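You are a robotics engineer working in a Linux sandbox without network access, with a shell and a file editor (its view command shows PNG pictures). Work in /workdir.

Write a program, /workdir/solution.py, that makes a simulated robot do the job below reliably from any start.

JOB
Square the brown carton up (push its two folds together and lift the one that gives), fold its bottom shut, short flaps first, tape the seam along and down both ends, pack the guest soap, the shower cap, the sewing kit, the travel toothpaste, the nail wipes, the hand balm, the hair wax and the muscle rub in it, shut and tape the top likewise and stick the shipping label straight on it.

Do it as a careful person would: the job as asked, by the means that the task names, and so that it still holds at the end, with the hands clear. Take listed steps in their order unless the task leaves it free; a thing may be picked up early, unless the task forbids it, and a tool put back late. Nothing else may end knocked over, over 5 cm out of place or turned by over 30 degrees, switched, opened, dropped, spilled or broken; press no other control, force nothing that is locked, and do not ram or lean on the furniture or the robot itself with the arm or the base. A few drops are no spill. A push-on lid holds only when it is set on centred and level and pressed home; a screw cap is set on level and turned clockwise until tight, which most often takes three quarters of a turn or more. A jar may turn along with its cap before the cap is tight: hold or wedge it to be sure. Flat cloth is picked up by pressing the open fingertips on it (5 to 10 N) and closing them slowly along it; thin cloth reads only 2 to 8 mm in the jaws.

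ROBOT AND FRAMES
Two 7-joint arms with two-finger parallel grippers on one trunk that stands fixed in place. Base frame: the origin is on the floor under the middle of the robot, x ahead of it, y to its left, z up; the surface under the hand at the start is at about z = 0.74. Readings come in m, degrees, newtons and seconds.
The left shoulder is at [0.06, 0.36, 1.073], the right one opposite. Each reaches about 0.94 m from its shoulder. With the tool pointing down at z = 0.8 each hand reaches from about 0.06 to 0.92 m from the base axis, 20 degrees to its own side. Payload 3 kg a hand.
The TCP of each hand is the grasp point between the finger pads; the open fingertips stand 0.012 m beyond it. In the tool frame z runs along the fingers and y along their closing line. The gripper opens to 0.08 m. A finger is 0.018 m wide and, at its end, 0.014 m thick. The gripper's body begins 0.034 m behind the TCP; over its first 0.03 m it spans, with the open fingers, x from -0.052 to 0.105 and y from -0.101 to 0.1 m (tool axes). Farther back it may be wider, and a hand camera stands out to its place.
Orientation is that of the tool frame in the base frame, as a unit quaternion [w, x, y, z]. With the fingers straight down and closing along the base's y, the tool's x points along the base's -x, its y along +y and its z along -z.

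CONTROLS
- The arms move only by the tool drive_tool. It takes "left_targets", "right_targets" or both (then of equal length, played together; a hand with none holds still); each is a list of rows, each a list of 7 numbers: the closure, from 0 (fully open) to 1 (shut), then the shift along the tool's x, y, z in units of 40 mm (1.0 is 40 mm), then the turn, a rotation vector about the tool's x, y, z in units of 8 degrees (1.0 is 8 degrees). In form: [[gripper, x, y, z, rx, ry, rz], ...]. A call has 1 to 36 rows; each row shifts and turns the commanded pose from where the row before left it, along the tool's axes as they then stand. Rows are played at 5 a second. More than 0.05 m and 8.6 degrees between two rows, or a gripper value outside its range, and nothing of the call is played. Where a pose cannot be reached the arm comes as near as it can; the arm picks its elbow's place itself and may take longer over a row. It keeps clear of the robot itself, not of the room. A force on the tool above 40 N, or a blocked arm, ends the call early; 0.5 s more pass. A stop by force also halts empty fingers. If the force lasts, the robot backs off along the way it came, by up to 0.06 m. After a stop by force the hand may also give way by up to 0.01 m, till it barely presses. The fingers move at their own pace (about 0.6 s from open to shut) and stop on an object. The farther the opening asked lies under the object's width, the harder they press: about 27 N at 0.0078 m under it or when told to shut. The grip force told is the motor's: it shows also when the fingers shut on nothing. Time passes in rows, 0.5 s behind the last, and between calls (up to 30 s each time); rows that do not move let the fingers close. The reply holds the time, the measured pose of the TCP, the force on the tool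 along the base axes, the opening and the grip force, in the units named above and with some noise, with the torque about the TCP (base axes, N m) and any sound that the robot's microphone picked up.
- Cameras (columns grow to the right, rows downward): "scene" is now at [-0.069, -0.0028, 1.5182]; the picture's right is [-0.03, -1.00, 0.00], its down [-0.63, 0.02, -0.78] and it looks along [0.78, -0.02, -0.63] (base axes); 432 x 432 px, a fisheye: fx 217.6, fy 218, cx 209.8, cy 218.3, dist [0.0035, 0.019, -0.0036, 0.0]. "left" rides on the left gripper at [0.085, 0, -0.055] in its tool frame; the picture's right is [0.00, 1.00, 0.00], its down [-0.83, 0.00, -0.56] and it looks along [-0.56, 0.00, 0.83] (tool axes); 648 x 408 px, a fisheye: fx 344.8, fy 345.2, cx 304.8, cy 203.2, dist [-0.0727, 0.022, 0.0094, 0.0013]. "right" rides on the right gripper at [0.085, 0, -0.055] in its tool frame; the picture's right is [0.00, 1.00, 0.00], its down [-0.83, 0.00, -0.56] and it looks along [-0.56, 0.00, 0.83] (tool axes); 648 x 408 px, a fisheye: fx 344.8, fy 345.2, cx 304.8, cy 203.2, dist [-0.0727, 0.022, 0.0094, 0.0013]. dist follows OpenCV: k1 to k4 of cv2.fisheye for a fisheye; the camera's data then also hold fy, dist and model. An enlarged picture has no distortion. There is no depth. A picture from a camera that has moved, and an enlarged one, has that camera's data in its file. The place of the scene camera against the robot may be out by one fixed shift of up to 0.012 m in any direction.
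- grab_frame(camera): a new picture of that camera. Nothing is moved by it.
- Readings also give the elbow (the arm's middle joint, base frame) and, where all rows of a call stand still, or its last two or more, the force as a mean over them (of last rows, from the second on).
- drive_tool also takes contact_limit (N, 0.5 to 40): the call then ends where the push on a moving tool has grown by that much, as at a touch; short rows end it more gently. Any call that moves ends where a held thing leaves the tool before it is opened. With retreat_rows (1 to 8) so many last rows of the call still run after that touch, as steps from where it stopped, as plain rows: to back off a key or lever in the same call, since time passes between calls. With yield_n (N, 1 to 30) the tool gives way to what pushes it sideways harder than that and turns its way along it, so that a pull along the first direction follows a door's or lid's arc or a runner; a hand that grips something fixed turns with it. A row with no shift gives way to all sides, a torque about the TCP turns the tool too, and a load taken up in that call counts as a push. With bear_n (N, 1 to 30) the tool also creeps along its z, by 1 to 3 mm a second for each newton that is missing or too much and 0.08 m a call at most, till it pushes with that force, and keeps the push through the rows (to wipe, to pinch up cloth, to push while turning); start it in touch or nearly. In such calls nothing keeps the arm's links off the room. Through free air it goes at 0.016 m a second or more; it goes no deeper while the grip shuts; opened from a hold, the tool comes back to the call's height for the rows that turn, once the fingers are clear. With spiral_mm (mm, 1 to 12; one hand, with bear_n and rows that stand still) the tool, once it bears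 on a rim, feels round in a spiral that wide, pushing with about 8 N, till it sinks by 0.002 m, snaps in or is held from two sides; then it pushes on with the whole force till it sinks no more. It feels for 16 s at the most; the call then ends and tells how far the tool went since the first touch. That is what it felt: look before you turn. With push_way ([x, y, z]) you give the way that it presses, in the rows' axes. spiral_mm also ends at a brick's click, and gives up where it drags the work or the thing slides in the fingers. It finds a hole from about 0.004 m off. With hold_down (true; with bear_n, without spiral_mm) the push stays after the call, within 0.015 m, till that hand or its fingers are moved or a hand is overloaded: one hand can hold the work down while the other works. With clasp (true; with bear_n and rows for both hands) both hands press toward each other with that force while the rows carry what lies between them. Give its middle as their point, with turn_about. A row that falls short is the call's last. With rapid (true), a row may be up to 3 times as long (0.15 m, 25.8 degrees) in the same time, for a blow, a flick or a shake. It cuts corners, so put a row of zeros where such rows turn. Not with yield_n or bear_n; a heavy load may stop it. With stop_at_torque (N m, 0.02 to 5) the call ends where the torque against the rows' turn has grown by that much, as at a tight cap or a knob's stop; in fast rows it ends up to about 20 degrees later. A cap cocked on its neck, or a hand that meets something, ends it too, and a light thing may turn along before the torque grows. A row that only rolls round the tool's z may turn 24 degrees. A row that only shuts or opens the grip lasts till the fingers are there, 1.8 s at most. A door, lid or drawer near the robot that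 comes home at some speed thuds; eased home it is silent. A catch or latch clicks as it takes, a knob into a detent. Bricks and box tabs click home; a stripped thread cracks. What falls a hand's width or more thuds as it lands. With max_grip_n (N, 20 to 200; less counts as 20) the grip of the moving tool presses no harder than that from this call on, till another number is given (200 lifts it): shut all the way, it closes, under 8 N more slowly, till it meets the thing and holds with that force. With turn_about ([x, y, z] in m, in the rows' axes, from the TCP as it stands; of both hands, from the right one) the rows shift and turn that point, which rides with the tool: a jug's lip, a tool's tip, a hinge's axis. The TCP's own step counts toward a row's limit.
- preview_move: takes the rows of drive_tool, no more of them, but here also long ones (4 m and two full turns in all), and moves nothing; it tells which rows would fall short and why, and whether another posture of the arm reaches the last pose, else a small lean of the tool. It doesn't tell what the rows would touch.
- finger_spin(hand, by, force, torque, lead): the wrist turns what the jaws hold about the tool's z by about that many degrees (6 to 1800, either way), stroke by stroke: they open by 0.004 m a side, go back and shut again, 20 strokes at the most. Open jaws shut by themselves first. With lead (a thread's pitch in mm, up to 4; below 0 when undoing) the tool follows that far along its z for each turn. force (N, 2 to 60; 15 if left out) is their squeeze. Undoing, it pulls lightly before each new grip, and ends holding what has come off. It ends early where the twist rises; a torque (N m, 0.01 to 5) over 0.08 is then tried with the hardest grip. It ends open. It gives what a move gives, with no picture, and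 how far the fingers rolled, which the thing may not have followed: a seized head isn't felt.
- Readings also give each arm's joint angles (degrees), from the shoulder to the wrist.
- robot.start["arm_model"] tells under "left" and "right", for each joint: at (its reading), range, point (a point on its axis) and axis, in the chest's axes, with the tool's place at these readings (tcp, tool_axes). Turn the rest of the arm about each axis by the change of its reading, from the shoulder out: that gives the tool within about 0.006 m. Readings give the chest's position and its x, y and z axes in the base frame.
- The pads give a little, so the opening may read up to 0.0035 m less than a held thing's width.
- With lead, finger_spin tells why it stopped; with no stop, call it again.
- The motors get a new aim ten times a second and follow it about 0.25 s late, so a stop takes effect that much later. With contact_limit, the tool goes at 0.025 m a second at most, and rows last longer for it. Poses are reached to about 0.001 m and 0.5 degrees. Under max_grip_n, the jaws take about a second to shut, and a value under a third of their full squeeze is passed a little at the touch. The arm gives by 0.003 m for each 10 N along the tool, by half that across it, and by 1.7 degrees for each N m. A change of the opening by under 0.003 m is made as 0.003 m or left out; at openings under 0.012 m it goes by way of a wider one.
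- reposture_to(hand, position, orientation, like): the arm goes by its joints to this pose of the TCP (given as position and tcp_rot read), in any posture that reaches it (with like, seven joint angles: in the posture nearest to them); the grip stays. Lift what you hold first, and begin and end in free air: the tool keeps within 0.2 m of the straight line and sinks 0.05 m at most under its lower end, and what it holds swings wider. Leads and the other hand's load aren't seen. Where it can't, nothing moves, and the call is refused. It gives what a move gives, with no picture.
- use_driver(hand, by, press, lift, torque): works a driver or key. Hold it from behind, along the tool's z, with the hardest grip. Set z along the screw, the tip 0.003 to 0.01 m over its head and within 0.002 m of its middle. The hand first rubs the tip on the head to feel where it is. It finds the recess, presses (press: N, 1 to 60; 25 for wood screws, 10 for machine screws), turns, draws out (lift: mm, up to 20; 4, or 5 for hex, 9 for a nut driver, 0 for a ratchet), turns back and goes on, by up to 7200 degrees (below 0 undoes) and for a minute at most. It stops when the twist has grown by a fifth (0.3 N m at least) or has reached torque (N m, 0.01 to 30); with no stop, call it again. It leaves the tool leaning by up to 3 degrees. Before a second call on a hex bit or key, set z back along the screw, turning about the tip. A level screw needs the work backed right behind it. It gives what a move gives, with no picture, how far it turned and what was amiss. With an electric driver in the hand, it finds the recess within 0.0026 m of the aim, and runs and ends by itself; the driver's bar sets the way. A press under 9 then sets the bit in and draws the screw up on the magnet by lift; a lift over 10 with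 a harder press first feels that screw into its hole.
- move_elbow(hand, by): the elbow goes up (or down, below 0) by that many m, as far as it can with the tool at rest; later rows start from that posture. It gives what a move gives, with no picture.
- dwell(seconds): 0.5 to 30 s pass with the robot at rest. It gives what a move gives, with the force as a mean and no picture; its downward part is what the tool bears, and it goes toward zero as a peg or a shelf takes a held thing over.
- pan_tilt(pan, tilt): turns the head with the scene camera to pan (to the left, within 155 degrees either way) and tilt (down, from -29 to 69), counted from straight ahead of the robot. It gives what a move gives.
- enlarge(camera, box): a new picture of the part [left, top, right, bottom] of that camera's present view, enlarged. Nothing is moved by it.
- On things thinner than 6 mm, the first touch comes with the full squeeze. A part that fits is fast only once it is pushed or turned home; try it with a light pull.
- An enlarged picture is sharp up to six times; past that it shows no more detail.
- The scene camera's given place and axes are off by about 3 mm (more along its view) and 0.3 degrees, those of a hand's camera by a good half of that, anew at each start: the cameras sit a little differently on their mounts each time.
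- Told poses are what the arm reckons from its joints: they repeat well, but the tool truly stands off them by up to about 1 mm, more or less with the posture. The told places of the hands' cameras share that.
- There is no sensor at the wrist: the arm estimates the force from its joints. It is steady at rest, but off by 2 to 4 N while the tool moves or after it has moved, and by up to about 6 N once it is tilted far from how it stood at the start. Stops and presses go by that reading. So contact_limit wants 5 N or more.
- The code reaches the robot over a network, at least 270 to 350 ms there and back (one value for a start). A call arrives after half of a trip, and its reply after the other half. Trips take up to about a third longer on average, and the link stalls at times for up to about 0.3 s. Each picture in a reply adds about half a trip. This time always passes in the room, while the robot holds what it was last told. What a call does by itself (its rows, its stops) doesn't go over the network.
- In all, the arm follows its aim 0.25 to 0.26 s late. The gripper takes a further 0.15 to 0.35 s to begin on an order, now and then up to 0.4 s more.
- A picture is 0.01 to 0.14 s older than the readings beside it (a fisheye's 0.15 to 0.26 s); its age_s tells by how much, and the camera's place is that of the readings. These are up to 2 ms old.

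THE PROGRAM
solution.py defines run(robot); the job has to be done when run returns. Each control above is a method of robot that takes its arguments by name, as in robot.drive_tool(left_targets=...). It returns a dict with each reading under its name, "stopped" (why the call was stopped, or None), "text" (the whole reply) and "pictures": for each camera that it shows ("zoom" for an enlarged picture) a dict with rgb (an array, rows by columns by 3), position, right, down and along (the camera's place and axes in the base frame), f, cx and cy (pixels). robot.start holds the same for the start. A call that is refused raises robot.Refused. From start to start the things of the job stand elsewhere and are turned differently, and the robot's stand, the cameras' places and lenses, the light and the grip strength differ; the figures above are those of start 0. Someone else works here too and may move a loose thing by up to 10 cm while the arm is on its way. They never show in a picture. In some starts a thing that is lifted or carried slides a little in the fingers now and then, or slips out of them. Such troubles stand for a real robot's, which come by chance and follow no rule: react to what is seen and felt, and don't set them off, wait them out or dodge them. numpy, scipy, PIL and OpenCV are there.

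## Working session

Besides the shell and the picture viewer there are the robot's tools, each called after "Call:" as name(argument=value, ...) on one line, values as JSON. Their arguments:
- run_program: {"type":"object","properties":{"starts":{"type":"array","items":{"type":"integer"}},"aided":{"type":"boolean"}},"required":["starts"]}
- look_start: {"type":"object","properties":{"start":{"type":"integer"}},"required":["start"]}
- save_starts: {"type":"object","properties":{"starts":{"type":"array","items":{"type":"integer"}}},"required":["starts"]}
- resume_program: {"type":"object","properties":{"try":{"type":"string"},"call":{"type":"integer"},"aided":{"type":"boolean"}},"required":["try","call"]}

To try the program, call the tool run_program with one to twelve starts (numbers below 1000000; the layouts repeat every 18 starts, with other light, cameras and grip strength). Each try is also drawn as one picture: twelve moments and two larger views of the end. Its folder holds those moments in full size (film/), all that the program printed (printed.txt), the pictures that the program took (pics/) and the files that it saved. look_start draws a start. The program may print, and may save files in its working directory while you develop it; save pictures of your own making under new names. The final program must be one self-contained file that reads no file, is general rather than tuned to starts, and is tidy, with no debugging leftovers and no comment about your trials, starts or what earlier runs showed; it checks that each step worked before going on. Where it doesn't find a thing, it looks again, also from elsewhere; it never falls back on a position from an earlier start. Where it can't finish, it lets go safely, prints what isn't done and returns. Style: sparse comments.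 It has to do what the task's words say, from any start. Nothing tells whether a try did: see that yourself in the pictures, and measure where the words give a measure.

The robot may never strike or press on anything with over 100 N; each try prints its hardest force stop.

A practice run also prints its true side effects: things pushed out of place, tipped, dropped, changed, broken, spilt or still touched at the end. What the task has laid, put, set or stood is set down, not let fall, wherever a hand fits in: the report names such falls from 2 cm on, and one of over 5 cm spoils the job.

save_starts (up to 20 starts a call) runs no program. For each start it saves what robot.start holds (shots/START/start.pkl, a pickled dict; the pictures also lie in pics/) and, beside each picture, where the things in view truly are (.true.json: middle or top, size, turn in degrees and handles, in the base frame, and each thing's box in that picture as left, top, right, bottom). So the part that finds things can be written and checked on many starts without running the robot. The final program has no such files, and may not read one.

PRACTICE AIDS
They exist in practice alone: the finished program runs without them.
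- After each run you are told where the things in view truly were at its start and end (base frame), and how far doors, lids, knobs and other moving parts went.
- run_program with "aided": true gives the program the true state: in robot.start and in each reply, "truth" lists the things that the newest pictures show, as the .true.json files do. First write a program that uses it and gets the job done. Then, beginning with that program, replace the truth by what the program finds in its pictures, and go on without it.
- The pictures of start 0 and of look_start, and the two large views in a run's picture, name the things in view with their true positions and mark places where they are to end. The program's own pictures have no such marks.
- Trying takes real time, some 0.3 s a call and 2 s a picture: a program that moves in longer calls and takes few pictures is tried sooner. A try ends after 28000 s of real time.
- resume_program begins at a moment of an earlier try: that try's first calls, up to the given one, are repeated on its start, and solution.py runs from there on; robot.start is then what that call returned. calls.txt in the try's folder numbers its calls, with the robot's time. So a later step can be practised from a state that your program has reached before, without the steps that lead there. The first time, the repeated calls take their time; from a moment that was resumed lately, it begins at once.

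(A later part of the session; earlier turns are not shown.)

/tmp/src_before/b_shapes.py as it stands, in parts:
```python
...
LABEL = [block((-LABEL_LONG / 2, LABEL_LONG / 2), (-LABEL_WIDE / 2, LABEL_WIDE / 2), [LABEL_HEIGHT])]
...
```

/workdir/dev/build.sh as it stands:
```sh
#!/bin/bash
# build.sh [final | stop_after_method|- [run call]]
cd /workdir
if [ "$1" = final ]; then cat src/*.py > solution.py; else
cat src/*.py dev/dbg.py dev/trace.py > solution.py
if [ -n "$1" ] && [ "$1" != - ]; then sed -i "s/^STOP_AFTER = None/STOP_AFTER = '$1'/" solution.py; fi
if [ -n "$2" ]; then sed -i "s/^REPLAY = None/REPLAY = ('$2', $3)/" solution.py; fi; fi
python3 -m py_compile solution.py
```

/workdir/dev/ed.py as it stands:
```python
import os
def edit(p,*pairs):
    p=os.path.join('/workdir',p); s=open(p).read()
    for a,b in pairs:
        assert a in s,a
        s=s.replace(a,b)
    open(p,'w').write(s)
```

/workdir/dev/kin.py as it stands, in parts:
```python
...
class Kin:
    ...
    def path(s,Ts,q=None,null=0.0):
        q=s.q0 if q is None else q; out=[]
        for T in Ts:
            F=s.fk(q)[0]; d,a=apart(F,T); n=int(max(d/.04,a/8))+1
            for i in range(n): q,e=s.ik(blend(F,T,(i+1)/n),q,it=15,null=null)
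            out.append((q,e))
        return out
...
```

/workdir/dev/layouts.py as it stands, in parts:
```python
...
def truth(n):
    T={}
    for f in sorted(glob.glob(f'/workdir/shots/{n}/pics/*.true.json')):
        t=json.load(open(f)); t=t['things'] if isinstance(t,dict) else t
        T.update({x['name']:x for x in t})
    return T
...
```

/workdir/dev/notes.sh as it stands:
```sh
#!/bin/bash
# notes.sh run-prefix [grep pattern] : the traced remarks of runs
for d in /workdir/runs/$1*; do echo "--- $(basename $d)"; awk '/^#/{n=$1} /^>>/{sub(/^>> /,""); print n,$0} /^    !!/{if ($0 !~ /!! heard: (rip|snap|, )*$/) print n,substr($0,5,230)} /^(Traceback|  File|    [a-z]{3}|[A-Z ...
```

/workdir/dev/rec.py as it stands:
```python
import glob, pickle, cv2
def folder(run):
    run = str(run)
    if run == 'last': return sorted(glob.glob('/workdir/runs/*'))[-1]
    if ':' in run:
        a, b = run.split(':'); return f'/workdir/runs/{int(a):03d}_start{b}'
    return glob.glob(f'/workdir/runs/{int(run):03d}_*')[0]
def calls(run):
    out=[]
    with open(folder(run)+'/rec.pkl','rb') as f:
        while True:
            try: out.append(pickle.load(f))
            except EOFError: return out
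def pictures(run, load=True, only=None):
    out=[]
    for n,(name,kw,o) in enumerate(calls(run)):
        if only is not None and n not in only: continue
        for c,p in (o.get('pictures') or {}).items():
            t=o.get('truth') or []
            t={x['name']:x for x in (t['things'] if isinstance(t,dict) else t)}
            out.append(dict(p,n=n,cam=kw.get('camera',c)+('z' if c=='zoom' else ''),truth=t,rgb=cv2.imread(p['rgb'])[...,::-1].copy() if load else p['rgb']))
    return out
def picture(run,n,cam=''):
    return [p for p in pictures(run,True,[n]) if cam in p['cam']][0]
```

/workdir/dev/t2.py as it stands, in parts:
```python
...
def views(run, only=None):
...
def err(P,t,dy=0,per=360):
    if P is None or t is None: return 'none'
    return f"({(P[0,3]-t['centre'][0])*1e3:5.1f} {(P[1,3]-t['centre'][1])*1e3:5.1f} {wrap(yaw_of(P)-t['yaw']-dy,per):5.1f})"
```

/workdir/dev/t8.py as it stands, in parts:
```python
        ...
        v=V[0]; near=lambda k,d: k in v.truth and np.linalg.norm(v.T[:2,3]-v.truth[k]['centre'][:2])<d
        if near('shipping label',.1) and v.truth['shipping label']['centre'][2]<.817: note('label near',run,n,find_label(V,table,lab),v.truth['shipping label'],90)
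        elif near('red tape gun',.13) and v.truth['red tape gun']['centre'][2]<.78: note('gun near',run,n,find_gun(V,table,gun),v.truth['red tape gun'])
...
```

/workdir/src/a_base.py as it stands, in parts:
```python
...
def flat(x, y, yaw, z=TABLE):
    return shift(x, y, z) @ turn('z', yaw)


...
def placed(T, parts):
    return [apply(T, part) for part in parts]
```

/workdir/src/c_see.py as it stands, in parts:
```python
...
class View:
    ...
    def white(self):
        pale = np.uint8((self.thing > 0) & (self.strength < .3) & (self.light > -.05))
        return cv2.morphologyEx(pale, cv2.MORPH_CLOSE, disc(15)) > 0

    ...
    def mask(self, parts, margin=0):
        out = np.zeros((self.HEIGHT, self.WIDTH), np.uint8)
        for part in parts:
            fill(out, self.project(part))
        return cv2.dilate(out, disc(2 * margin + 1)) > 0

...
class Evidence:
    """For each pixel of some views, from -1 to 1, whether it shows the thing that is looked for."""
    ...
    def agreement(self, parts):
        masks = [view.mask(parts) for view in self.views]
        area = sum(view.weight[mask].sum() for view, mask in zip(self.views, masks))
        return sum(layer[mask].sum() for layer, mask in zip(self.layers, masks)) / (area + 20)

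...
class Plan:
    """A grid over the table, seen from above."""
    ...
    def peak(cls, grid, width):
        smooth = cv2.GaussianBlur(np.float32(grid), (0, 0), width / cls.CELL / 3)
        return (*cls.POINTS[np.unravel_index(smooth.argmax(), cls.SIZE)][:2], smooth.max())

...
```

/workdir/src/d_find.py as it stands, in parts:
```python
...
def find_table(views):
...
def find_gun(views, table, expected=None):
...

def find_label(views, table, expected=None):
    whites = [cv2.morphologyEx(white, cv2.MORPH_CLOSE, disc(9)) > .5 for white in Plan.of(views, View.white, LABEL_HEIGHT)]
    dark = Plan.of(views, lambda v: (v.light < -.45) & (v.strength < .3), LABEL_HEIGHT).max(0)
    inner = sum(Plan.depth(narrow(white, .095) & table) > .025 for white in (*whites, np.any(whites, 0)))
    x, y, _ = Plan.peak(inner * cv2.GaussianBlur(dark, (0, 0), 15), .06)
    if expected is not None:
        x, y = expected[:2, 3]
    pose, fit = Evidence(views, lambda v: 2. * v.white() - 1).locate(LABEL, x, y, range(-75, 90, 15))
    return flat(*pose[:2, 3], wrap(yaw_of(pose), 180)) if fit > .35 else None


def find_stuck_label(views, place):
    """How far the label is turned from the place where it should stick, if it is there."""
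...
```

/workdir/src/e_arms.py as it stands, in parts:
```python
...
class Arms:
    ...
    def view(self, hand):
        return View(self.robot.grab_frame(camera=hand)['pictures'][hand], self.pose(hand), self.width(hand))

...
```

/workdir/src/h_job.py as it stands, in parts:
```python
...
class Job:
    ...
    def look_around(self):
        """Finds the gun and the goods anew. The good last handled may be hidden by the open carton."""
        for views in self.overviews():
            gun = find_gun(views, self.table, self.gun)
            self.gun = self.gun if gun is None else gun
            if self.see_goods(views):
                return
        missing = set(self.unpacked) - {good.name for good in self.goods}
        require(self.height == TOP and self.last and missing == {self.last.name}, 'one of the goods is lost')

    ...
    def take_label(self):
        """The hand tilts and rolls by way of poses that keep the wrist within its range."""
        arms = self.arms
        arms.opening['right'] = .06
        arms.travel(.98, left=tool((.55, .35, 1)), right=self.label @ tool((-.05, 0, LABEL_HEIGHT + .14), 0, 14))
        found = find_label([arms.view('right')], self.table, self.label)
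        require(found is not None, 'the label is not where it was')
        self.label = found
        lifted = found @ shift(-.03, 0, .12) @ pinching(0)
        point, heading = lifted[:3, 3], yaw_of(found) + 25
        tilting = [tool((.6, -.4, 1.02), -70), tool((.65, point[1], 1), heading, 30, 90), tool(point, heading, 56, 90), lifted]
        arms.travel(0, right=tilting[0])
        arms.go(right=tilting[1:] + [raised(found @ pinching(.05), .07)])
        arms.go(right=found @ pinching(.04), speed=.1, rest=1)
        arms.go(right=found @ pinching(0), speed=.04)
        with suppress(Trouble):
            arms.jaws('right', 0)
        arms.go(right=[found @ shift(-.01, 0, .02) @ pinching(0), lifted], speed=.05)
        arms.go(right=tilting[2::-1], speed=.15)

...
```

View /tmp/a.png

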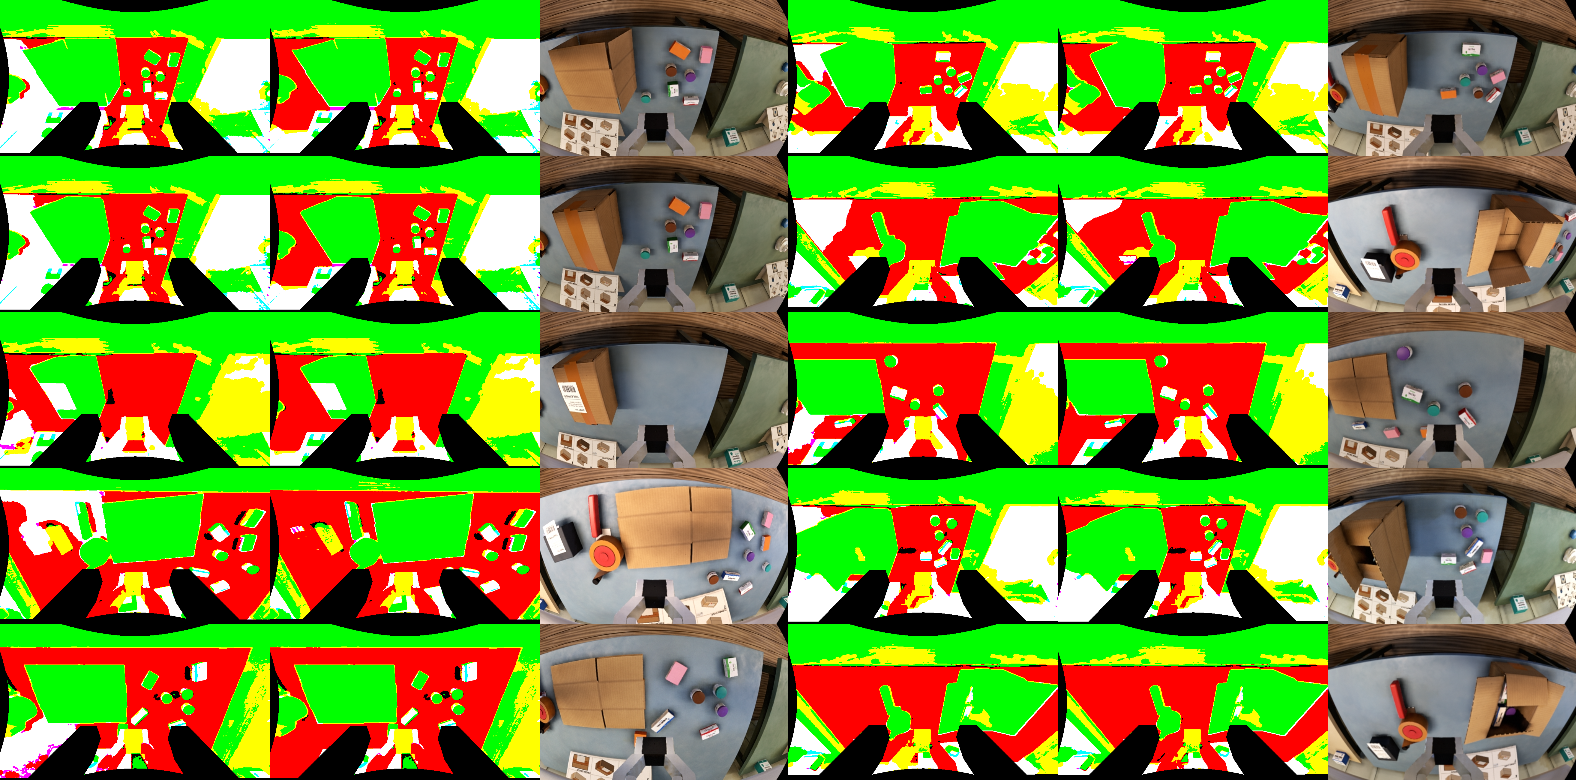

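```bash
cd /workdir/dev; cat > t15.py <<'EOF'
from t2 import *
import os
seen=set(); crops=[]
for f in sorted(glob.glob('/workdir/runs/*'))[::-1]:
    r,s=os.path.basename(f).split('_start')[:2]
    if int(r)<47 or not s.isdigit(): continue
    run=f'{r}:{s}'
    try: C=calls(run)
    except Exception: continue
    last=None; ns=[]
    for n,(k,kw,o) in enumerate(C):
        if 'left_position' in o: last=o
        if k=='grab_frame' and kw['camera']=='right' and last and (n in (3,6) and (s,n) not in seen or .9<last['right_position'][2]<.97 and last['right_position'][1]<-.42 and abs(last['right_width']-.06)<.003 and (s,0) not in seen):
            ns.append(n); seen.add((s,n if n in (3,6) else 0))
    out=[]
    for v in views(run,ns):
        t=v.truth.get('shipping label')
        if not t: continue
        P=flat(*t['centre'][:2],t['yaw']+90); m=v.mask(placed(P,LABEL))&v.seen
        if m.sum()<200: continue
        fit=Evidence([v], lambda v: 2. * v.white() - 1).agreement(placed(P,LABEL))
        out.append(f'[{v.n:3d} fit {fit:5.2f} light {np.percentile(v.light[m],70):.2f} str {np.median(v.strength[m]):.2f}]')
        if v.n>6: crops.append(cv2.resize(v.pic['rgb'][...,::-1],(324,204)))
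    if out: print(run,*out,flush=True)
crops+=[crops[0]*0]*(-len(crops)%4)
cv2.imwrite('/tmp/a.png',np.vstack([np.hstack(crops[i:i+4]) for i in range(0,len(crops),4)]))
EOF
python t15.py
```

```text
077:63 [  3 fit  0.91 light 0.49 str 0.11] [  6 fit  0.92 light 0.56 str 0.11] [407 fit  0.92 light 0.57 str 0.06]
077:48 [  3 fit  0.94 light 0.48 str 0.16] [  6 fit  0.95 light 0.60 str 0.17]
077:47 [  3 fit  0.99 light 0.52 str 0.05] [  6 fit  0.99 light 0.72 str 0.02] [344 fit  1.00 light 0.76 str 0.03]
077:46 [  3 fit  0.95 light 0.45 str 0.09] [  6 fit  0.99 light 0.51 str 0.10] [388 fit  1.00 light 0.59 str 0.11]
076:45 [  3 fit  0.81 light 0.47 str 0.10] [  6 fit  0.89 light 0.62 str 0.09]
076:44 [  3 fit  0.97 light 0.57 str 0.12] [  6 fit  0.98 light 0.84 str 0.06] [492 fit  0.99 light 0.61 str 0.08]
076:43 [  3 fit  0.99 light 0.49 str 0.05] [  6 fit  0.99 light 0.66 str 0.03]
076:42 [  3 fit  0.96 light 0.47 str 0.09] [  6 fit  0.95 light 0.61 str 0.04] [363 fit  0.97 light 0.58 str 0.06]
074:41 [  3 fit  0.93 light 0.34 str 0.15] [  6 fit  0.97 light 0.57 str 0.11] [387 fit  0.98 light 0.66 str 0.08]
074:39 [  3 fit  0.98 light 0.36 str 0.14] [  6 fit  0.99 light 0.62 str 0.10] [359 fit  0.98 light 0.68 str 0.07]
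074:38 [  3 fit  0.85 light 0.46 str 0.07] [  6 fit  0.94 light 0.64 str 0.03] [338 fit  0.99 light 0.68 str 0.04]
074:37 [  3 fit  0.94 light 0.33 str 0.08] [  6 fit  0.93 light 0.36 str 0.14] [601 fit  0.97 light 0.67 str 0.06]
067:40 [  3 fit  0.98 light 0.50 str 0.08] [  6 fit  0.98 light 0.59 str 0.09]
062:52 [  3 fit  0.92 light 0.40 str 0.10] [  6 fit  0.92 light 0.46 str 0.11]
062:36 [  3 fit  0.89 light 0.48 str 0.11] [  6 fit  0.94 light 0.57 str 0.10]
050:50 [  3 fit  0.97 light 0.35 str 0.07] [  6 fit  0.96 light 0.58 str 0.06]
048:33 [  3 fit  0.96 light 0.35 str 0.13] [  6 fit  0.97 light 0.42 str 0.13]
048:32 [  3 fit -0.84 light 0.07 str 0.20] [  6 fit  0.90 light 0.40 str 0.07]
048:31 [  3 fit  0.98 light 0.45 str 0.13] [  6 fit  0.97 light 0.63 str 0.13]
048:30 [  3 fit  0.94 light 0.33 str 0.13] [  6 fit  0.87 light 0.33 str 0.13]
048:29 [  3 fit  0.91 light 0.32 str 0.10] [  6 fit  0.93 light 0.61 str 0.08]
048:28 [  3 fit  0.96 light 0.56 str 0.05] [  6 fit  0.95 light 0.58 str 0.06]
048:27 [  3 fit  0.96 light 0.34 str 0.15] [  6 fit  0.94 light 0.45 str 0.14]
048:26 [  3 fit  0.93 light 0.50 str 0.13] [  6 fit  0.99 light 0.86 str 0.08]
048:25 [  3 fit  0.89 light 0.43 str 0.13] [  6 fit  0.99 light 0.71 str 0.11]
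048:24 [  3 fit  0.99 light 0.47 str 0.08] [  6 fit  0.97 light 0.77 str 0.05]
048:23 [  3 fit  0.93 light 0.54 str 0.04] [  6 fit  0.99 light 0.82 str 0.02]
048:22 [  3 fit  0.88 light 0.59 str 0.07]
047:21 [  3 fit  0.93 light 0.41 str 0.14] [  6 fit  0.98 light 0.69 str 0.09]
047:20 [  3 fit -0.25 light 0.18 str 0.16] [  6 fit  0.96 light 0.61 str 0.13]
047:19 [  3 fit  0.95 light 0.56 str 0.05] [  6 fit  0.98 light 0.52 str 0.07]
047:18 [  3 fit  0.93 light 0.42 str 0.09] [  6 fit  0.98 light 0.54 str 0.10]
```

View /tmp/a.png

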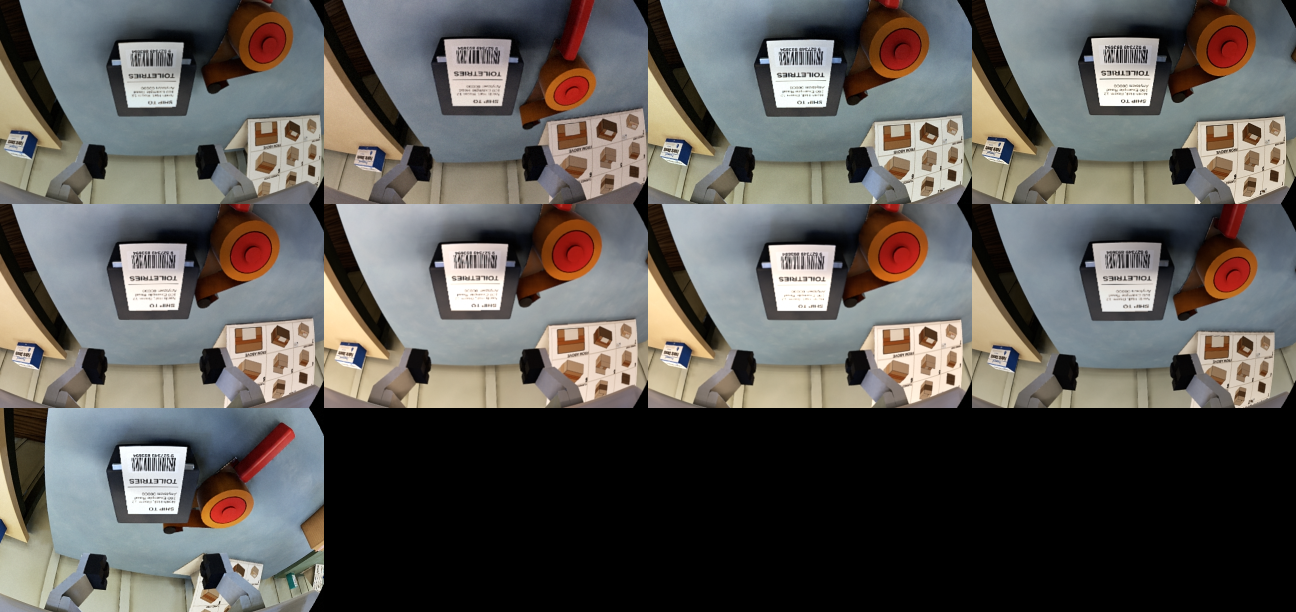

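```bash
cd /workdir/dev; python - <<'EOF'
from ed import edit
edit('/workdir/src/d_find.py',("def find_label(views, table, expected=None):\n","def find_label(views, table):\n    \"\"\"A white patch of the label's width, with the dark feeder round it.\"\"\"\n"),
("""    x, y, _ = Plan.peak(inner * cv2.GaussianBlur(dark, (0, 0), 15), .06)
    if expected is not None:
        x, y = expected[:2, 3]
""","""    x, y, likeness = Plan.peak(inner * cv2.GaussianBlur(dark, (0, 0), 15), .06)
    print('like',round(float(likeness),3),end=' ')
"""),("if fit > .35 else None\n\n\ndef find_stuck","if likeness > .08 and fit > .35 else None\n\n\ndef find_stuck"))
edit('/workdir/src/h_job.py',("find_label([arms.view('right')], self.table, self.label)","find_label([arms.view('right')], self.table)"),
("""            gun = find_gun(views, self.table, self.gun)
            self.gun = self.gun if gun is None else gun
""","""            gun, label = find_gun(views, self.table, self.gun), find_label(views, self.table)
            self.gun, self.label = self.gun if gun is None else gun, self.label if label is None else label
"""),("Finds the gun and the goods anew.","Finds the gun, the label and the goods anew."))
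EOF
sed -i 's/find_label(V,table,lab)/find_label(V,table)/' t8.py
python t8.py 076:42 076:44 074:37 077:46 077:47 > /tmp/a.txt 2>&1 & python t8.py  077:63 074:41 074:39 074:38 048:32 047:20 > /tmp/b.txt 2>&1; wait; grep -A2 -E '^like|^label' /tmp/a.txt /tmp/b.txt -h| cut -c1-260
cat > t15.py <<'EOF'
from t2 import *
for run in ('076:42','074:37','076:44','077:46'):
    C=calls(run); ns=[n for n,(k,kw,o) in enumerate(C) if k=='grab_frame']
    S=[n for n in ns if n+1 in ns and n+3 in ns and n+4 in ns and n+2 not in ns and (n==2 or abs(C[n-1][2].get('left_position',[0,0,0])[2]-1.11)<.004 and C[n-1][2]['left_position'][1]>.2)]
    table=None
    for n in S:
        V=views(run,(n,n+1,n+3,n+4)); table=find_table(V) if table is None else table; T={}; [T.update(v.truth) for v in V]
        print(run,n,err(find_label(V,table),T['shipping label'],90,180))
EOF
python t15.py
```

```text
like 0.375 like 0.187 like 0.436 like 0.194 like 0.29 like 0.164 like 0.35 like 0.183 like 0.437 like 0.176 gun 4 mean [1.85 0.45 1.  ]
     [(2.5, 0.5, 1.0, '076:44', 2, 'red tape gun'), (2.2, 0.1, 1.0, '074:37', 2, 'red tape gun'), (1.7, 0.5, 1.0, '077:46', 2, 'red tape gun')]
     [(1.0, 0.7, 1.0, '076:42', 2, 'red tape gun'), (2.5, 0.5, 1.0, '076:44', 2, 'red tape gun'), (1.7, 0.5, 1.0, '077:46', 2, 'red tape gun')]
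label 5 mean [1.42 0.3  1.  ]
     [(2.3, 0.4, 1.0, '076:42', 2, 'shipping label'), (2.1, 0.1, 1.0, '074:37', 2, 'shipping label'), (1.1, 0.2, 1.0, '077:47', 2, 'shipping label')]
     [(0.8, 0.8, 1.0, '077:46', 2, 'shipping label'), (2.3, 0.4, 1.0, '076:42', 2, 'shipping label'), (1.1, 0.2, 1.0, '077:47', 2, 'shipping label')]
--
label near 5 mean [1.28 0.3  1.  ]
     [(3.0, 0.2, 1.0, '076:42', 363, 'shipping label'), (1.6, 0.1, 1.0, '074:37', 601, 'shipping label'), (0.7, 0.8, 1.0, '076:44', 492, 'shipping label')]
     [(0.7, 0.8, 1.0, '076:44', 492, 'shipping label'), (0.6, 0.4, 1.0, '077:46', 388, 'shipping label'), (3.0, 0.2, 1.0, '076:42', 363, 'shipping label')]
--
like 0.416 like 0.19 like 0.348 like 0.186 like 0.356 like 0.193 like 0.396 like 0.196 like 0.226 like 0.2 gun 6 mean [2.5  0.52 1.  ]
     [(4.3, 0.7, 1.0, '074:38', 2, 'red tape gun'), (4.0, 1.0, 1.0, '048:32', 2, 'red tape gun'), (2.6, 0.5, 1.0, '047:20', 2, 'red tape gun')]
     [(4.0, 1.0, 1.0, '048:32', 2, 'red tape gun'), (4.3, 0.7, 1.0, '074:38', 2, 'red tape gun'), (0.8, 0.5, 1.0, '074:39', 2, 'red tape gun')]
label 6 mean [2.67 0.5  1.  ]
     [(4.6, 0.4, 1.0, '048:32', 2, 'shipping label'), (4.0, 1.0, 1.0, '074:38', 2, 'shipping label'), (3.1, 0.4, 1.0, '047:20', 2, 'shipping label')]
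     [(4.0, 1.0, 1.0, '074:38', 2, 'shipping label'), (2.7, 0.8, 1.0, '077:63', 2, 'shipping label'), (0.9, 0.4, 1.0, '074:39', 2, 'shipping label')]
--
label near 4 mean [1.  0.1 1. ]
     [(2.5, 0.1, 1.0, '077:63', 407, 'shipping label'), (0.7, 0.1, 1.0, '074:38', 338, 'shipping label'), (0.6, 0.0, 1.0, '074:39', 359, 'shipping label')]
     [(0.2, 0.2, 1.0, '074:41', 387, 'shipping label'), (2.5, 0.1, 1.0, '077:63', 407, 'shipping label'), (0.7, 0.1, 1.0, '074:38', 338, 'shipping label')]
like 0.375 076:42 2 ( -2.3   0.0  -0.4)
like 0.381 076:42 19 ( -2.5   0.0  -0.8)
like 0.29 074:37 2 (  0.5   2.0   0.1)
like 0.298 074:37 436 (  0.5   2.3  -0.1)
like 0.315 074:37 499 (  1.0   1.8   0.4)
like 0.289 074:37 538 (  0.5   1.8  -0.5)
like 0.436 076:44 2 (  0.8   0.0   0.0)
like 0.35 077:46 2 ( -0.8   0.0  -0.8)
like 0.339 077:46 297 ( -0.8  -0.5   0.0)
```

```bash
cd /workdir/dev; sed -i "/print('like'/d" ../src/d_find.py; ./build.sh; python -m py_compile ../solution.py
```

```text
(no output)
```

Call:
run_program(starts=[66,49,68,51], aided=true)

```text
start 66: the program ran to its end; ended at 897 s after 381 calls; force stops 0; side effects: guest soap was let fall 4 cm into its place; sewing kit was let fall 4 cm into its place; travel toothpaste was let fall 2 cm into its place; hand balm was let fall 5 cm into its place; hair wax was let fall 3 cm into its place; muscle rub was let fall 3 cm into its place; picture: runs/078_start66/film.png
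truly, at the start (base frame, m): brown carton middle [0.64, -0.073, 0.742], turned -94.0 degrees; guest soap middle [0.648, 0.216, 0.753], turned -2.0 degrees; brown carton inside top [0.596, -0.07, 0.818], turned -94.0 degrees; shower cap middle [0.897, 0.128, 0.752], turned 154.0 degrees; sewing kit middle [0.893, -0.097, 0.751], turned 88.0 degrees; travel toothpaste middle [0.648, 0.115, 0.753], turned 86.0 degrees; nail wipes middle [0.753, 0.323, 0.755], turned 68.0 degrees; hand balm middle [0.582, 0.327, 0.758], turned 46.0 degrees; hair wax middle [0.722, 0.121, 0.758], turned 116.0 degrees; muscle rub middle [0.577, 0.146, 0.758], turned 149.0 degrees; shipping label middle [0.904, -0.571, 0.815], turned -95.0 degrees; brown carton back wall middle [0.63, -0.223, 0.751], turned to 178.0 degrees (shut 90.0, open 0.0); brown carton back top flap middle [0.719, -0.229, 0.751], turned to 0.0 degrees (shut 90.0, open 0.0); brown carton back bottom flap middle [0.542, -0.217, 0.751], turned to 0.0 degrees (shut 90.0, open 0.0); red tape gun middle [0.698, -0.406, 0.769], turned 5.0 degrees; brown carton front top flap middle [0.729, -0.079, 0.742], turned to 0.0 degrees (shut 90.0, open 0.0)
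truly, at the end (base frame, m): brown carton middle [0.636, 0.068, 0.792], turned 1.0 degrees; shipping label middle [0.641, -0.044, 0.846], turned -88.0 degrees; brown carton back top flap middle [0.645, -0.047, 0.843], turned to 90.1 degrees (shut 90.0, open 0.0); brown carton left top flap middle [0.567, -0.009, 0.839], turned to 89.8 degrees (shut 90.0, open 0.0); brown carton front top flap middle [0.637, 0.03, 0.843], turned to 90.1 degrees (shut 90.0, open 0.0); brown carton back wall middle [0.645, -0.086, 0.792], turned to 92.5 degrees (shut 90.0, open 0.0); brown carton left wall middle [0.529, -0.011, 0.792], turned to 87.5 degrees (shut 90.0, open 0.0); red tape gun middle [0.699, -0.407, 0.769], turned 4.0 degrees
truly, parts that move: brown carton back wall turns from 90 (shut) to 0 (open) degrees: 178 at the start, 45 to 178 on the way, 92.5 at the end; brown carton back top flap turns from 90 (shut) to 0 (open) degrees: 0 at the start, -139.7 to 90.3 on the way, 90.1 at the end; brown carton back bottom flap turns from 90 (shut) to 0 (open) degrees: 0 at the start, 0 to 90.3 on the way, 90 at the end; brown carton front top flap turns from 90 (shut) to 0 (open) degrees: 0 at the start, -136.6 to 90.3 on the way, 90.1 at the end; brown carton left wall turns from 90 (shut) to 0 (open) degrees: 2 at the start, 2 to 135 on the way, 87.5 at the end; brown carton left top flap turns from 90 (shut) to 0 (open) degrees: 0 at the start, 0 to 106.5 on the way, 89.8 at the end; brown carton left bottom flap turns from 90 (shut) to 0 (open) degrees: 0 at the start, 0 to 164.1 on the way, 89.7 at the end; brown carton front bottom flap turns from 90 (shut) to 0 (open) degrees: 0 at the start, -0.7 to 90.3 on the way, 90 at the end

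start 49: the program ran to its end; ended at 368 s after 159 calls; force stops 3, the hardest at 55 N; side effects: none; picture: runs/078_start49/film.png
truly, at the start (base frame, m): brown carton middle [0.672, -0.016, 0.742], turned -73.0 degrees; guest soap middle [0.849, 0.225, 0.753], turned 156.0 degrees; brown carton inside top [0.629, -0.029, 0.818], turned -73.0 degrees; shower cap middle [0.693, 0.197, 0.752], turned 118.0 degrees; sewing kit middle [0.907, -0.118, 0.751], turned 102.0 degrees; travel toothpaste middle [0.842, 0.075, 0.753], turned 1.0 degrees; nail wipes middle [0.945, 0.362, 0.755], turned -87.0 degrees; hand balm middle [0.609, 0.327, 0.758], turned -157.0 degrees; hair wax middle [0.786, 0.331, 0.758], turned 55.0 degrees; muscle rub middle [0.589, 0.177, 0.758], turned 53.0 degrees; shipping label middle [0.835, -0.528, 0.815], turned -102.0 degrees; brown carton back bottom flap middle [0.629, -0.185, 0.751], turned to 0.0 degrees (shut 90.0, open 0.0); brown carton back wall middle [0.714, -0.16, 0.751], turned to 178.0 degrees (shut 90.0, open 0.0); brown carton back top flap middle [0.8, -0.134, 0.751], turned to 0.0 degrees (shut 90.0, open 0.0); brown carton front bottom flap middle [0.587, -0.041, 0.742], turned to 0.0 degrees (shut 90.0, open 0.0); brown carton left bottom flap middle [0.58, -0.007, 0.748], turned to 0.0 degrees (shut 90.0, open 0.0)
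truly, at the end (base frame, m): brown carton middle [0.632, 0.262, 0.742], turned -82.0 degrees; guest soap middle [0.849, 0.225, 0.753], turned 156.0 degrees; shower cap middle [0.714, 0.422, 0.752], turned 120.0 degrees; sewing kit middle [0.688, -0.552, 0.751], turned 30.0 degrees; travel toothpaste middle [0.789, 0.425, 0.753], turned 30.0 degrees; nail wipes middle [0.725, 0.487, 0.755], turned -60.0 degrees; hand balm middle [0.603, 0.396, 0.758], turned -157.0 degrees; hair wax middle [0.786, 0.331, 0.758], turned 55.0 degrees; muscle rub middle [0.678, 0.406, 0.758], turned 82.0 degrees; shipping label middle [0.835, -0.528, 0.815], turned -102.0 degrees; brown carton left wall middle [0.622, 0.339, 0.811], turned to 62.8 degrees (shut 90.0, open 0.0); brown carton back bottom flap middle [0.553, 0.183, 0.879], turned to 0.0 degrees (shut 90.0, open 0.0); brown carton left top flap middle [0.706, 0.35, 0.811], turned to 0.1 degrees (shut 90.0, open 0.0); brown carton left bottom flap middle [0.538, 0.328, 0.811], turned to 0.1 degrees (shut 90.0, open 0.0); brown carton right bottom flap middle [0.567, 0.106, 0.809], turned to 0.1 degrees (shut 90.0, open 0.0); brown carton back wall middle [0.641, 0.194, 0.879], turned to 117.2 degrees (shut 90.0, open 0.0)
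truly, parts that move: brown carton back bottom flap turns from 90 (shut) to 0 (open) degrees: 0 at the start, 0 to 0 on the way, 0 at the end; brown carton back wall turns from 90 (shut) to 0 (open) degrees: 178 at the start, 55.7 to 178 on the way, 117.2 at the end; brown carton back top flap turns from 90 (shut) to 0 (open) degrees: 0 at the start, 0 to 0.1 on the way, 0.1 at the end; brown carton front bottom flap turns from 90 (shut) to 0 (open) degrees: 0 at the start, 0 to 0.2 on the way, 0.2 at the end; brown carton left bottom flap turns from 90 (shut) to 0 (open) degrees: 0 at the start, 0 to 0.1 on the way, 0.1 at the end; brown carton left wall turns from 90 (shut) to 0 (open) degrees: 2 at the start, 2 to 124.3 on the way, 62.8 at the end; brown carton left top flap turns from 90 (shut) to 0 (open) degrees: 0 at the start, 0 to 0.1 on the way, 0.1 at the end; brown carton front top flap turns from 90 (shut) to 0 (open) degrees: 0 at the start, 0 to 0 on the way, 0 at the end
Stopped because stopped in row 17 (left hand): the force on the tool passed its limit at 55 N (the readings are from after the stop); the commanded pose is now the measured one. Not done: squaring the carton up, standing it on end, folding the short bottom flaps, turning it seam forward, folding the long bottom flaps, taping the bottom, turning it over, spreading the top flaps, packing the goods, folding the short top flaps, shutting and taping the top, sticking the label on

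start 68: the program ran to its end; ended at 968 s after 417 calls; force stops 0; side effects: guest soap was let fall 4 cm into its place; shower cap was let fall 4 cm into its place; sewing kit was let fall 4 cm into its place; hair wax was let fall 3 cm into its place; muscle rub was let fall 3 cm into its place; picture: runs/078_start68/film.png
truly, at the start (base frame, m): brown carton middle [0.662, -0.034, 0.742], turned -84.0 degrees; guest soap middle [0.663, 0.153, 0.753], turned -131.0 degrees; brown carton inside top [0.618, -0.038, 0.818], turned -84.0 degrees; shower cap middle [0.609, 0.262, 0.752], turned 168.0 degrees; sewing kit middle [0.708, 0.286, 0.751], turned -170.0 degrees; travel toothpaste middle [0.856, 0.126, 0.753], turned -102.0 degrees; nail wipes middle [0.943, 0.253, 0.755], turned 122.0 degrees; hand balm middle [0.761, 0.188, 0.758], turned 153.0 degrees; hair wax middle [0.854, 0.035, 0.758], turned -90.0 degrees; muscle rub middle [0.829, 0.35, 0.758], turned 151.0 degrees; shipping label middle [0.678, -0.53, 0.815], turned -75.0 degrees; brown carton back wall middle [0.677, -0.183, 0.751], turned to 178.0 degrees (shut 90.0, open 0.0); brown carton back bottom flap middle [0.588, -0.192, 0.751], turned to 0.0 degrees (shut 90.0, open 0.0); brown carton back top flap middle [0.765, -0.174, 0.751], turned to 0.0 degrees (shut 90.0, open 0.0); red tape gun middle [0.71, -0.35, 0.769], turned 1.0 degrees; brown carton front bottom flap middle [0.574, -0.043, 0.742], turned to 0.0 degrees (shut 90.0, open 0.0)
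truly, at the end (base frame, m): brown carton middle [0.632, 0.065, 0.792], turned 1.0 degrees; shipping label middle [0.642, -0.045, 0.845], turned -89.0 degrees; brown carton back top flap middle [0.64, -0.051, 0.843], turned to 90.2 degrees (shut 90.0, open 0.0); brown carton left top flap middle [0.562, -0.011, 0.839], turned to 89.8 degrees (shut 90.0, open 0.0); brown carton front top flap middle [0.632, 0.026, 0.843], turned to 90.1 degrees (shut 90.0, open 0.0); brown carton back wall middle [0.64, -0.089, 0.792], turned to 92.6 degrees (shut 90.0, open 0.0); brown carton left wall middle [0.524, -0.014, 0.792], turned to 87.4 degrees (shut 90.0, open 0.0); red tape gun middle [0.707, -0.354, 0.769], turned 0.0 degrees
truly, parts that move: brown carton back wall turns from 90 (shut) to 0 (open) degrees: 178 at the start, 45 to 178 on the way, 92.6 at the end; brown carton back bottom flap turns from 90 (shut) to 0 (open) degrees: 0 at the start, 0 to 90.3 on the way, 90 at the end; brown carton back top flap turns from 90 (shut) to 0 (open) degrees: 0 at the start, -138.4 to 90.3 on the way, 90.2 at the end; brown carton front bottom flap turns from 90 (shut) to 0 (open) degrees: 0 at the start, -0.5 to 90.3 on the way, 90 at the end; brown carton left wall turns from 90 (shut) to 0 (open) degrees: 2 at the start, 2 to 135 on the way, 87.4 at the end; brown carton left top flap turns from 90 (shut) to 0 (open) degrees: 0 at the start, 0 to 107.9 on the way, 89.8 at the end; brown carton left bottom flap turns from 90 (shut) to 0 (open) degrees: 0 at the start, 0 to 164.5 on the way, 89.7 at the end; brown carton front top flap turns from 90 (shut) to 0 (open) degrees: 0 at the start, -138.8 to 90.3 on the way, 90.1 at the end

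start 51: the program ran to its end; ended at 916 s after 392 calls; force stops 0; side effects: guest soap was let fall 4 cm into its place; shower cap was let fall 4 cm into its place; sewing kit was let fall 4 cm into its place; hand balm was let fall 3 cm into its place; hair wax was let fall 4 cm into its place; muscle rub was let fall 3 cm into its place; picture: runs/078_start51/film.png
truly, at the start (base frame, m): brown carton middle [0.705, -0.065, 0.742], turned -90.0 degrees; guest soap middle [0.602, 0.321, 0.753], turned 15.0 degrees; brown carton inside top [0.66, -0.065, 0.818], turned -90.0 degrees; shower cap middle [0.634, 0.139, 0.752], turned -27.0 degrees; sewing kit middle [0.875, 0.023, 0.751], turned -6.0 degrees; travel toothpaste middle [0.794, 0.102, 0.753], turned 139.0 degrees; nail wipes middle [0.844, 0.279, 0.755], turned -67.0 degrees; hand balm middle [0.752, 0.306, 0.758], turned 24.0 degrees; hair wax middle [0.703, 0.209, 0.758], turned -179.0 degrees; muscle rub middle [0.685, 0.286, 0.758], turned 72.0 degrees; shipping label middle [0.795, -0.555, 0.815], turned -90.0 degrees; brown carton back bottom flap middle [0.616, -0.215, 0.751], turned to 0.0 degrees (shut 90.0, open 0.0); brown carton front bottom flap middle [0.616, -0.065, 0.742], turned to 0.0 degrees (shut 90.0, open 0.0); brown carton back wall middle [0.705, -0.215, 0.751], turned to 178.0 degrees (shut 90.0, open 0.0); brown carton left bottom flap middle [0.62, -0.03, 0.748], turned to 0.0 degrees (shut 90.0, open 0.0); brown carton left wall middle [0.705, -0.03, 0.748], turned to 2.0 degrees (shut 90.0, open 0.0)
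truly, at the end (base frame, m): brown carton middle [0.635, 0.069, 0.792], turned 2.0 degrees; shipping label middle [0.64, -0.043, 0.846], turned -87.0 degrees; brown carton back top flap middle [0.645, -0.046, 0.843], turned to 90.1 degrees (shut 90.0, open 0.0); brown carton left top flap middle [0.567, -0.009, 0.839], turned to 89.8 degrees (shut 90.0, open 0.0); brown carton front top flap middle [0.637, 0.031, 0.843], turned to 90.1 degrees (shut 90.0, open 0.0); brown carton back wall middle [0.646, -0.085, 0.792], turned to 92.5 degrees (shut 90.0, open 0.0); brown carton left wall middle [0.529, -0.011, 0.792], turned to 87.5 degrees (shut 90.0, open 0.0); red tape gun middle [0.718, -0.421, 0.769], turned 2.0 degrees
truly, parts that move: brown carton back bottom flap turns from 90 (shut) to 0 (open) degrees: 0 at the start, 0 to 90.3 on the way, 90 at the end; brown carton front bottom flap turns from 90 (shut) to 0 (open) degrees: 0 at the start, -0.6 to 90.3 on the way, 90 at the end; brown carton back wall turns from 90 (shut) to 0 (open) degrees: 178 at the start, 45 to 178 on the way, 92.5 at the end; brown carton left bottom flap turns from 90 (shut) to 0 (open) degrees: 0 at the start, 0 to 163.3 on the way, 89.7 at the end; brown carton left wall turns from 90 (shut) to 0 (open) degrees: 2 at the start, 2 to 135 on the way, 87.5 at the end; brown carton back top flap turns from 90 (shut) to 0 (open) degrees: 0 at the start, -137.1 to 90.3 on the way, 90.1 at the end; brown carton left top flap turns from 90 (shut) to 0 (open) degrees: 0 at the start, 0 to 107 on the way, 89.8 at the end; brown carton right bottom flap turns from 90 (shut) to 0 (open) degrees: -0 at the start, -0 to 163.6 on the way, 89.8 at the end
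```

```bash
cd /workdir/dev; ./notes.sh 078 'TROUBLE|explains|CRASH|stopped|reach|thud|END' | grep -E '^(#|-)' | cut -c1-220; tail -n 60 ../runs/078_start49/printed.txt | cut -c1-200
```

```text
--- 078_start49
#114 !! stopped in row 18 (left hand): the force on the tool passed its limit at 48 N (the readings are from after the stop); the commanded pose is now the measured one
#115 TROUBLE in bend_open stopped in row 18 (left hand): the force on the tool passed its limit at 48 N (the readings are from after the stop); the commanded pose is now the measured one
#138 !! stopped in row 17 (left hand): the force on the tool passed its limit at 49 N (the readings are from after the stop); the commanded pose is now the measured one
#139 TROUBLE in bend_open stopped in row 17 (left hand): the force on the tool passed its limit at 49 N (the readings are from after the stop); the commanded pose is now the measured one
#155 !! stopped in row 17 (left hand): the force on the tool passed its limit at 55 N (the readings are from after the stop); the commanded pose is now the measured one
#156 TROUBLE in bend_open stopped in row 17 (left hand): the force on the tool passed its limit at 55 N (the readings are from after the stop); the commanded pose is now the measured one
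#159 END t= 367.9
--- 078_start51
#37 TROUBLE in approach the travel toothpaste is not where it was
#392 END t= 915.0
--- 078_start66
#253 !! stopped in row 2 (left hand): the force on the tool changed by as much as was asked; the commanded pose now lies on the rows line, as far along as the tool got
#381 END t= 896.1
--- 078_start68
#213 TROUBLE in approach the guest soap is not where it was
#417 END t= 966.5
Stopped because stopped in row 17 (left hand): the force on the tool passed its limit at 55 N (the readings are from after the stop); the commanded pose is now the measured one. Not done: squaring the
```

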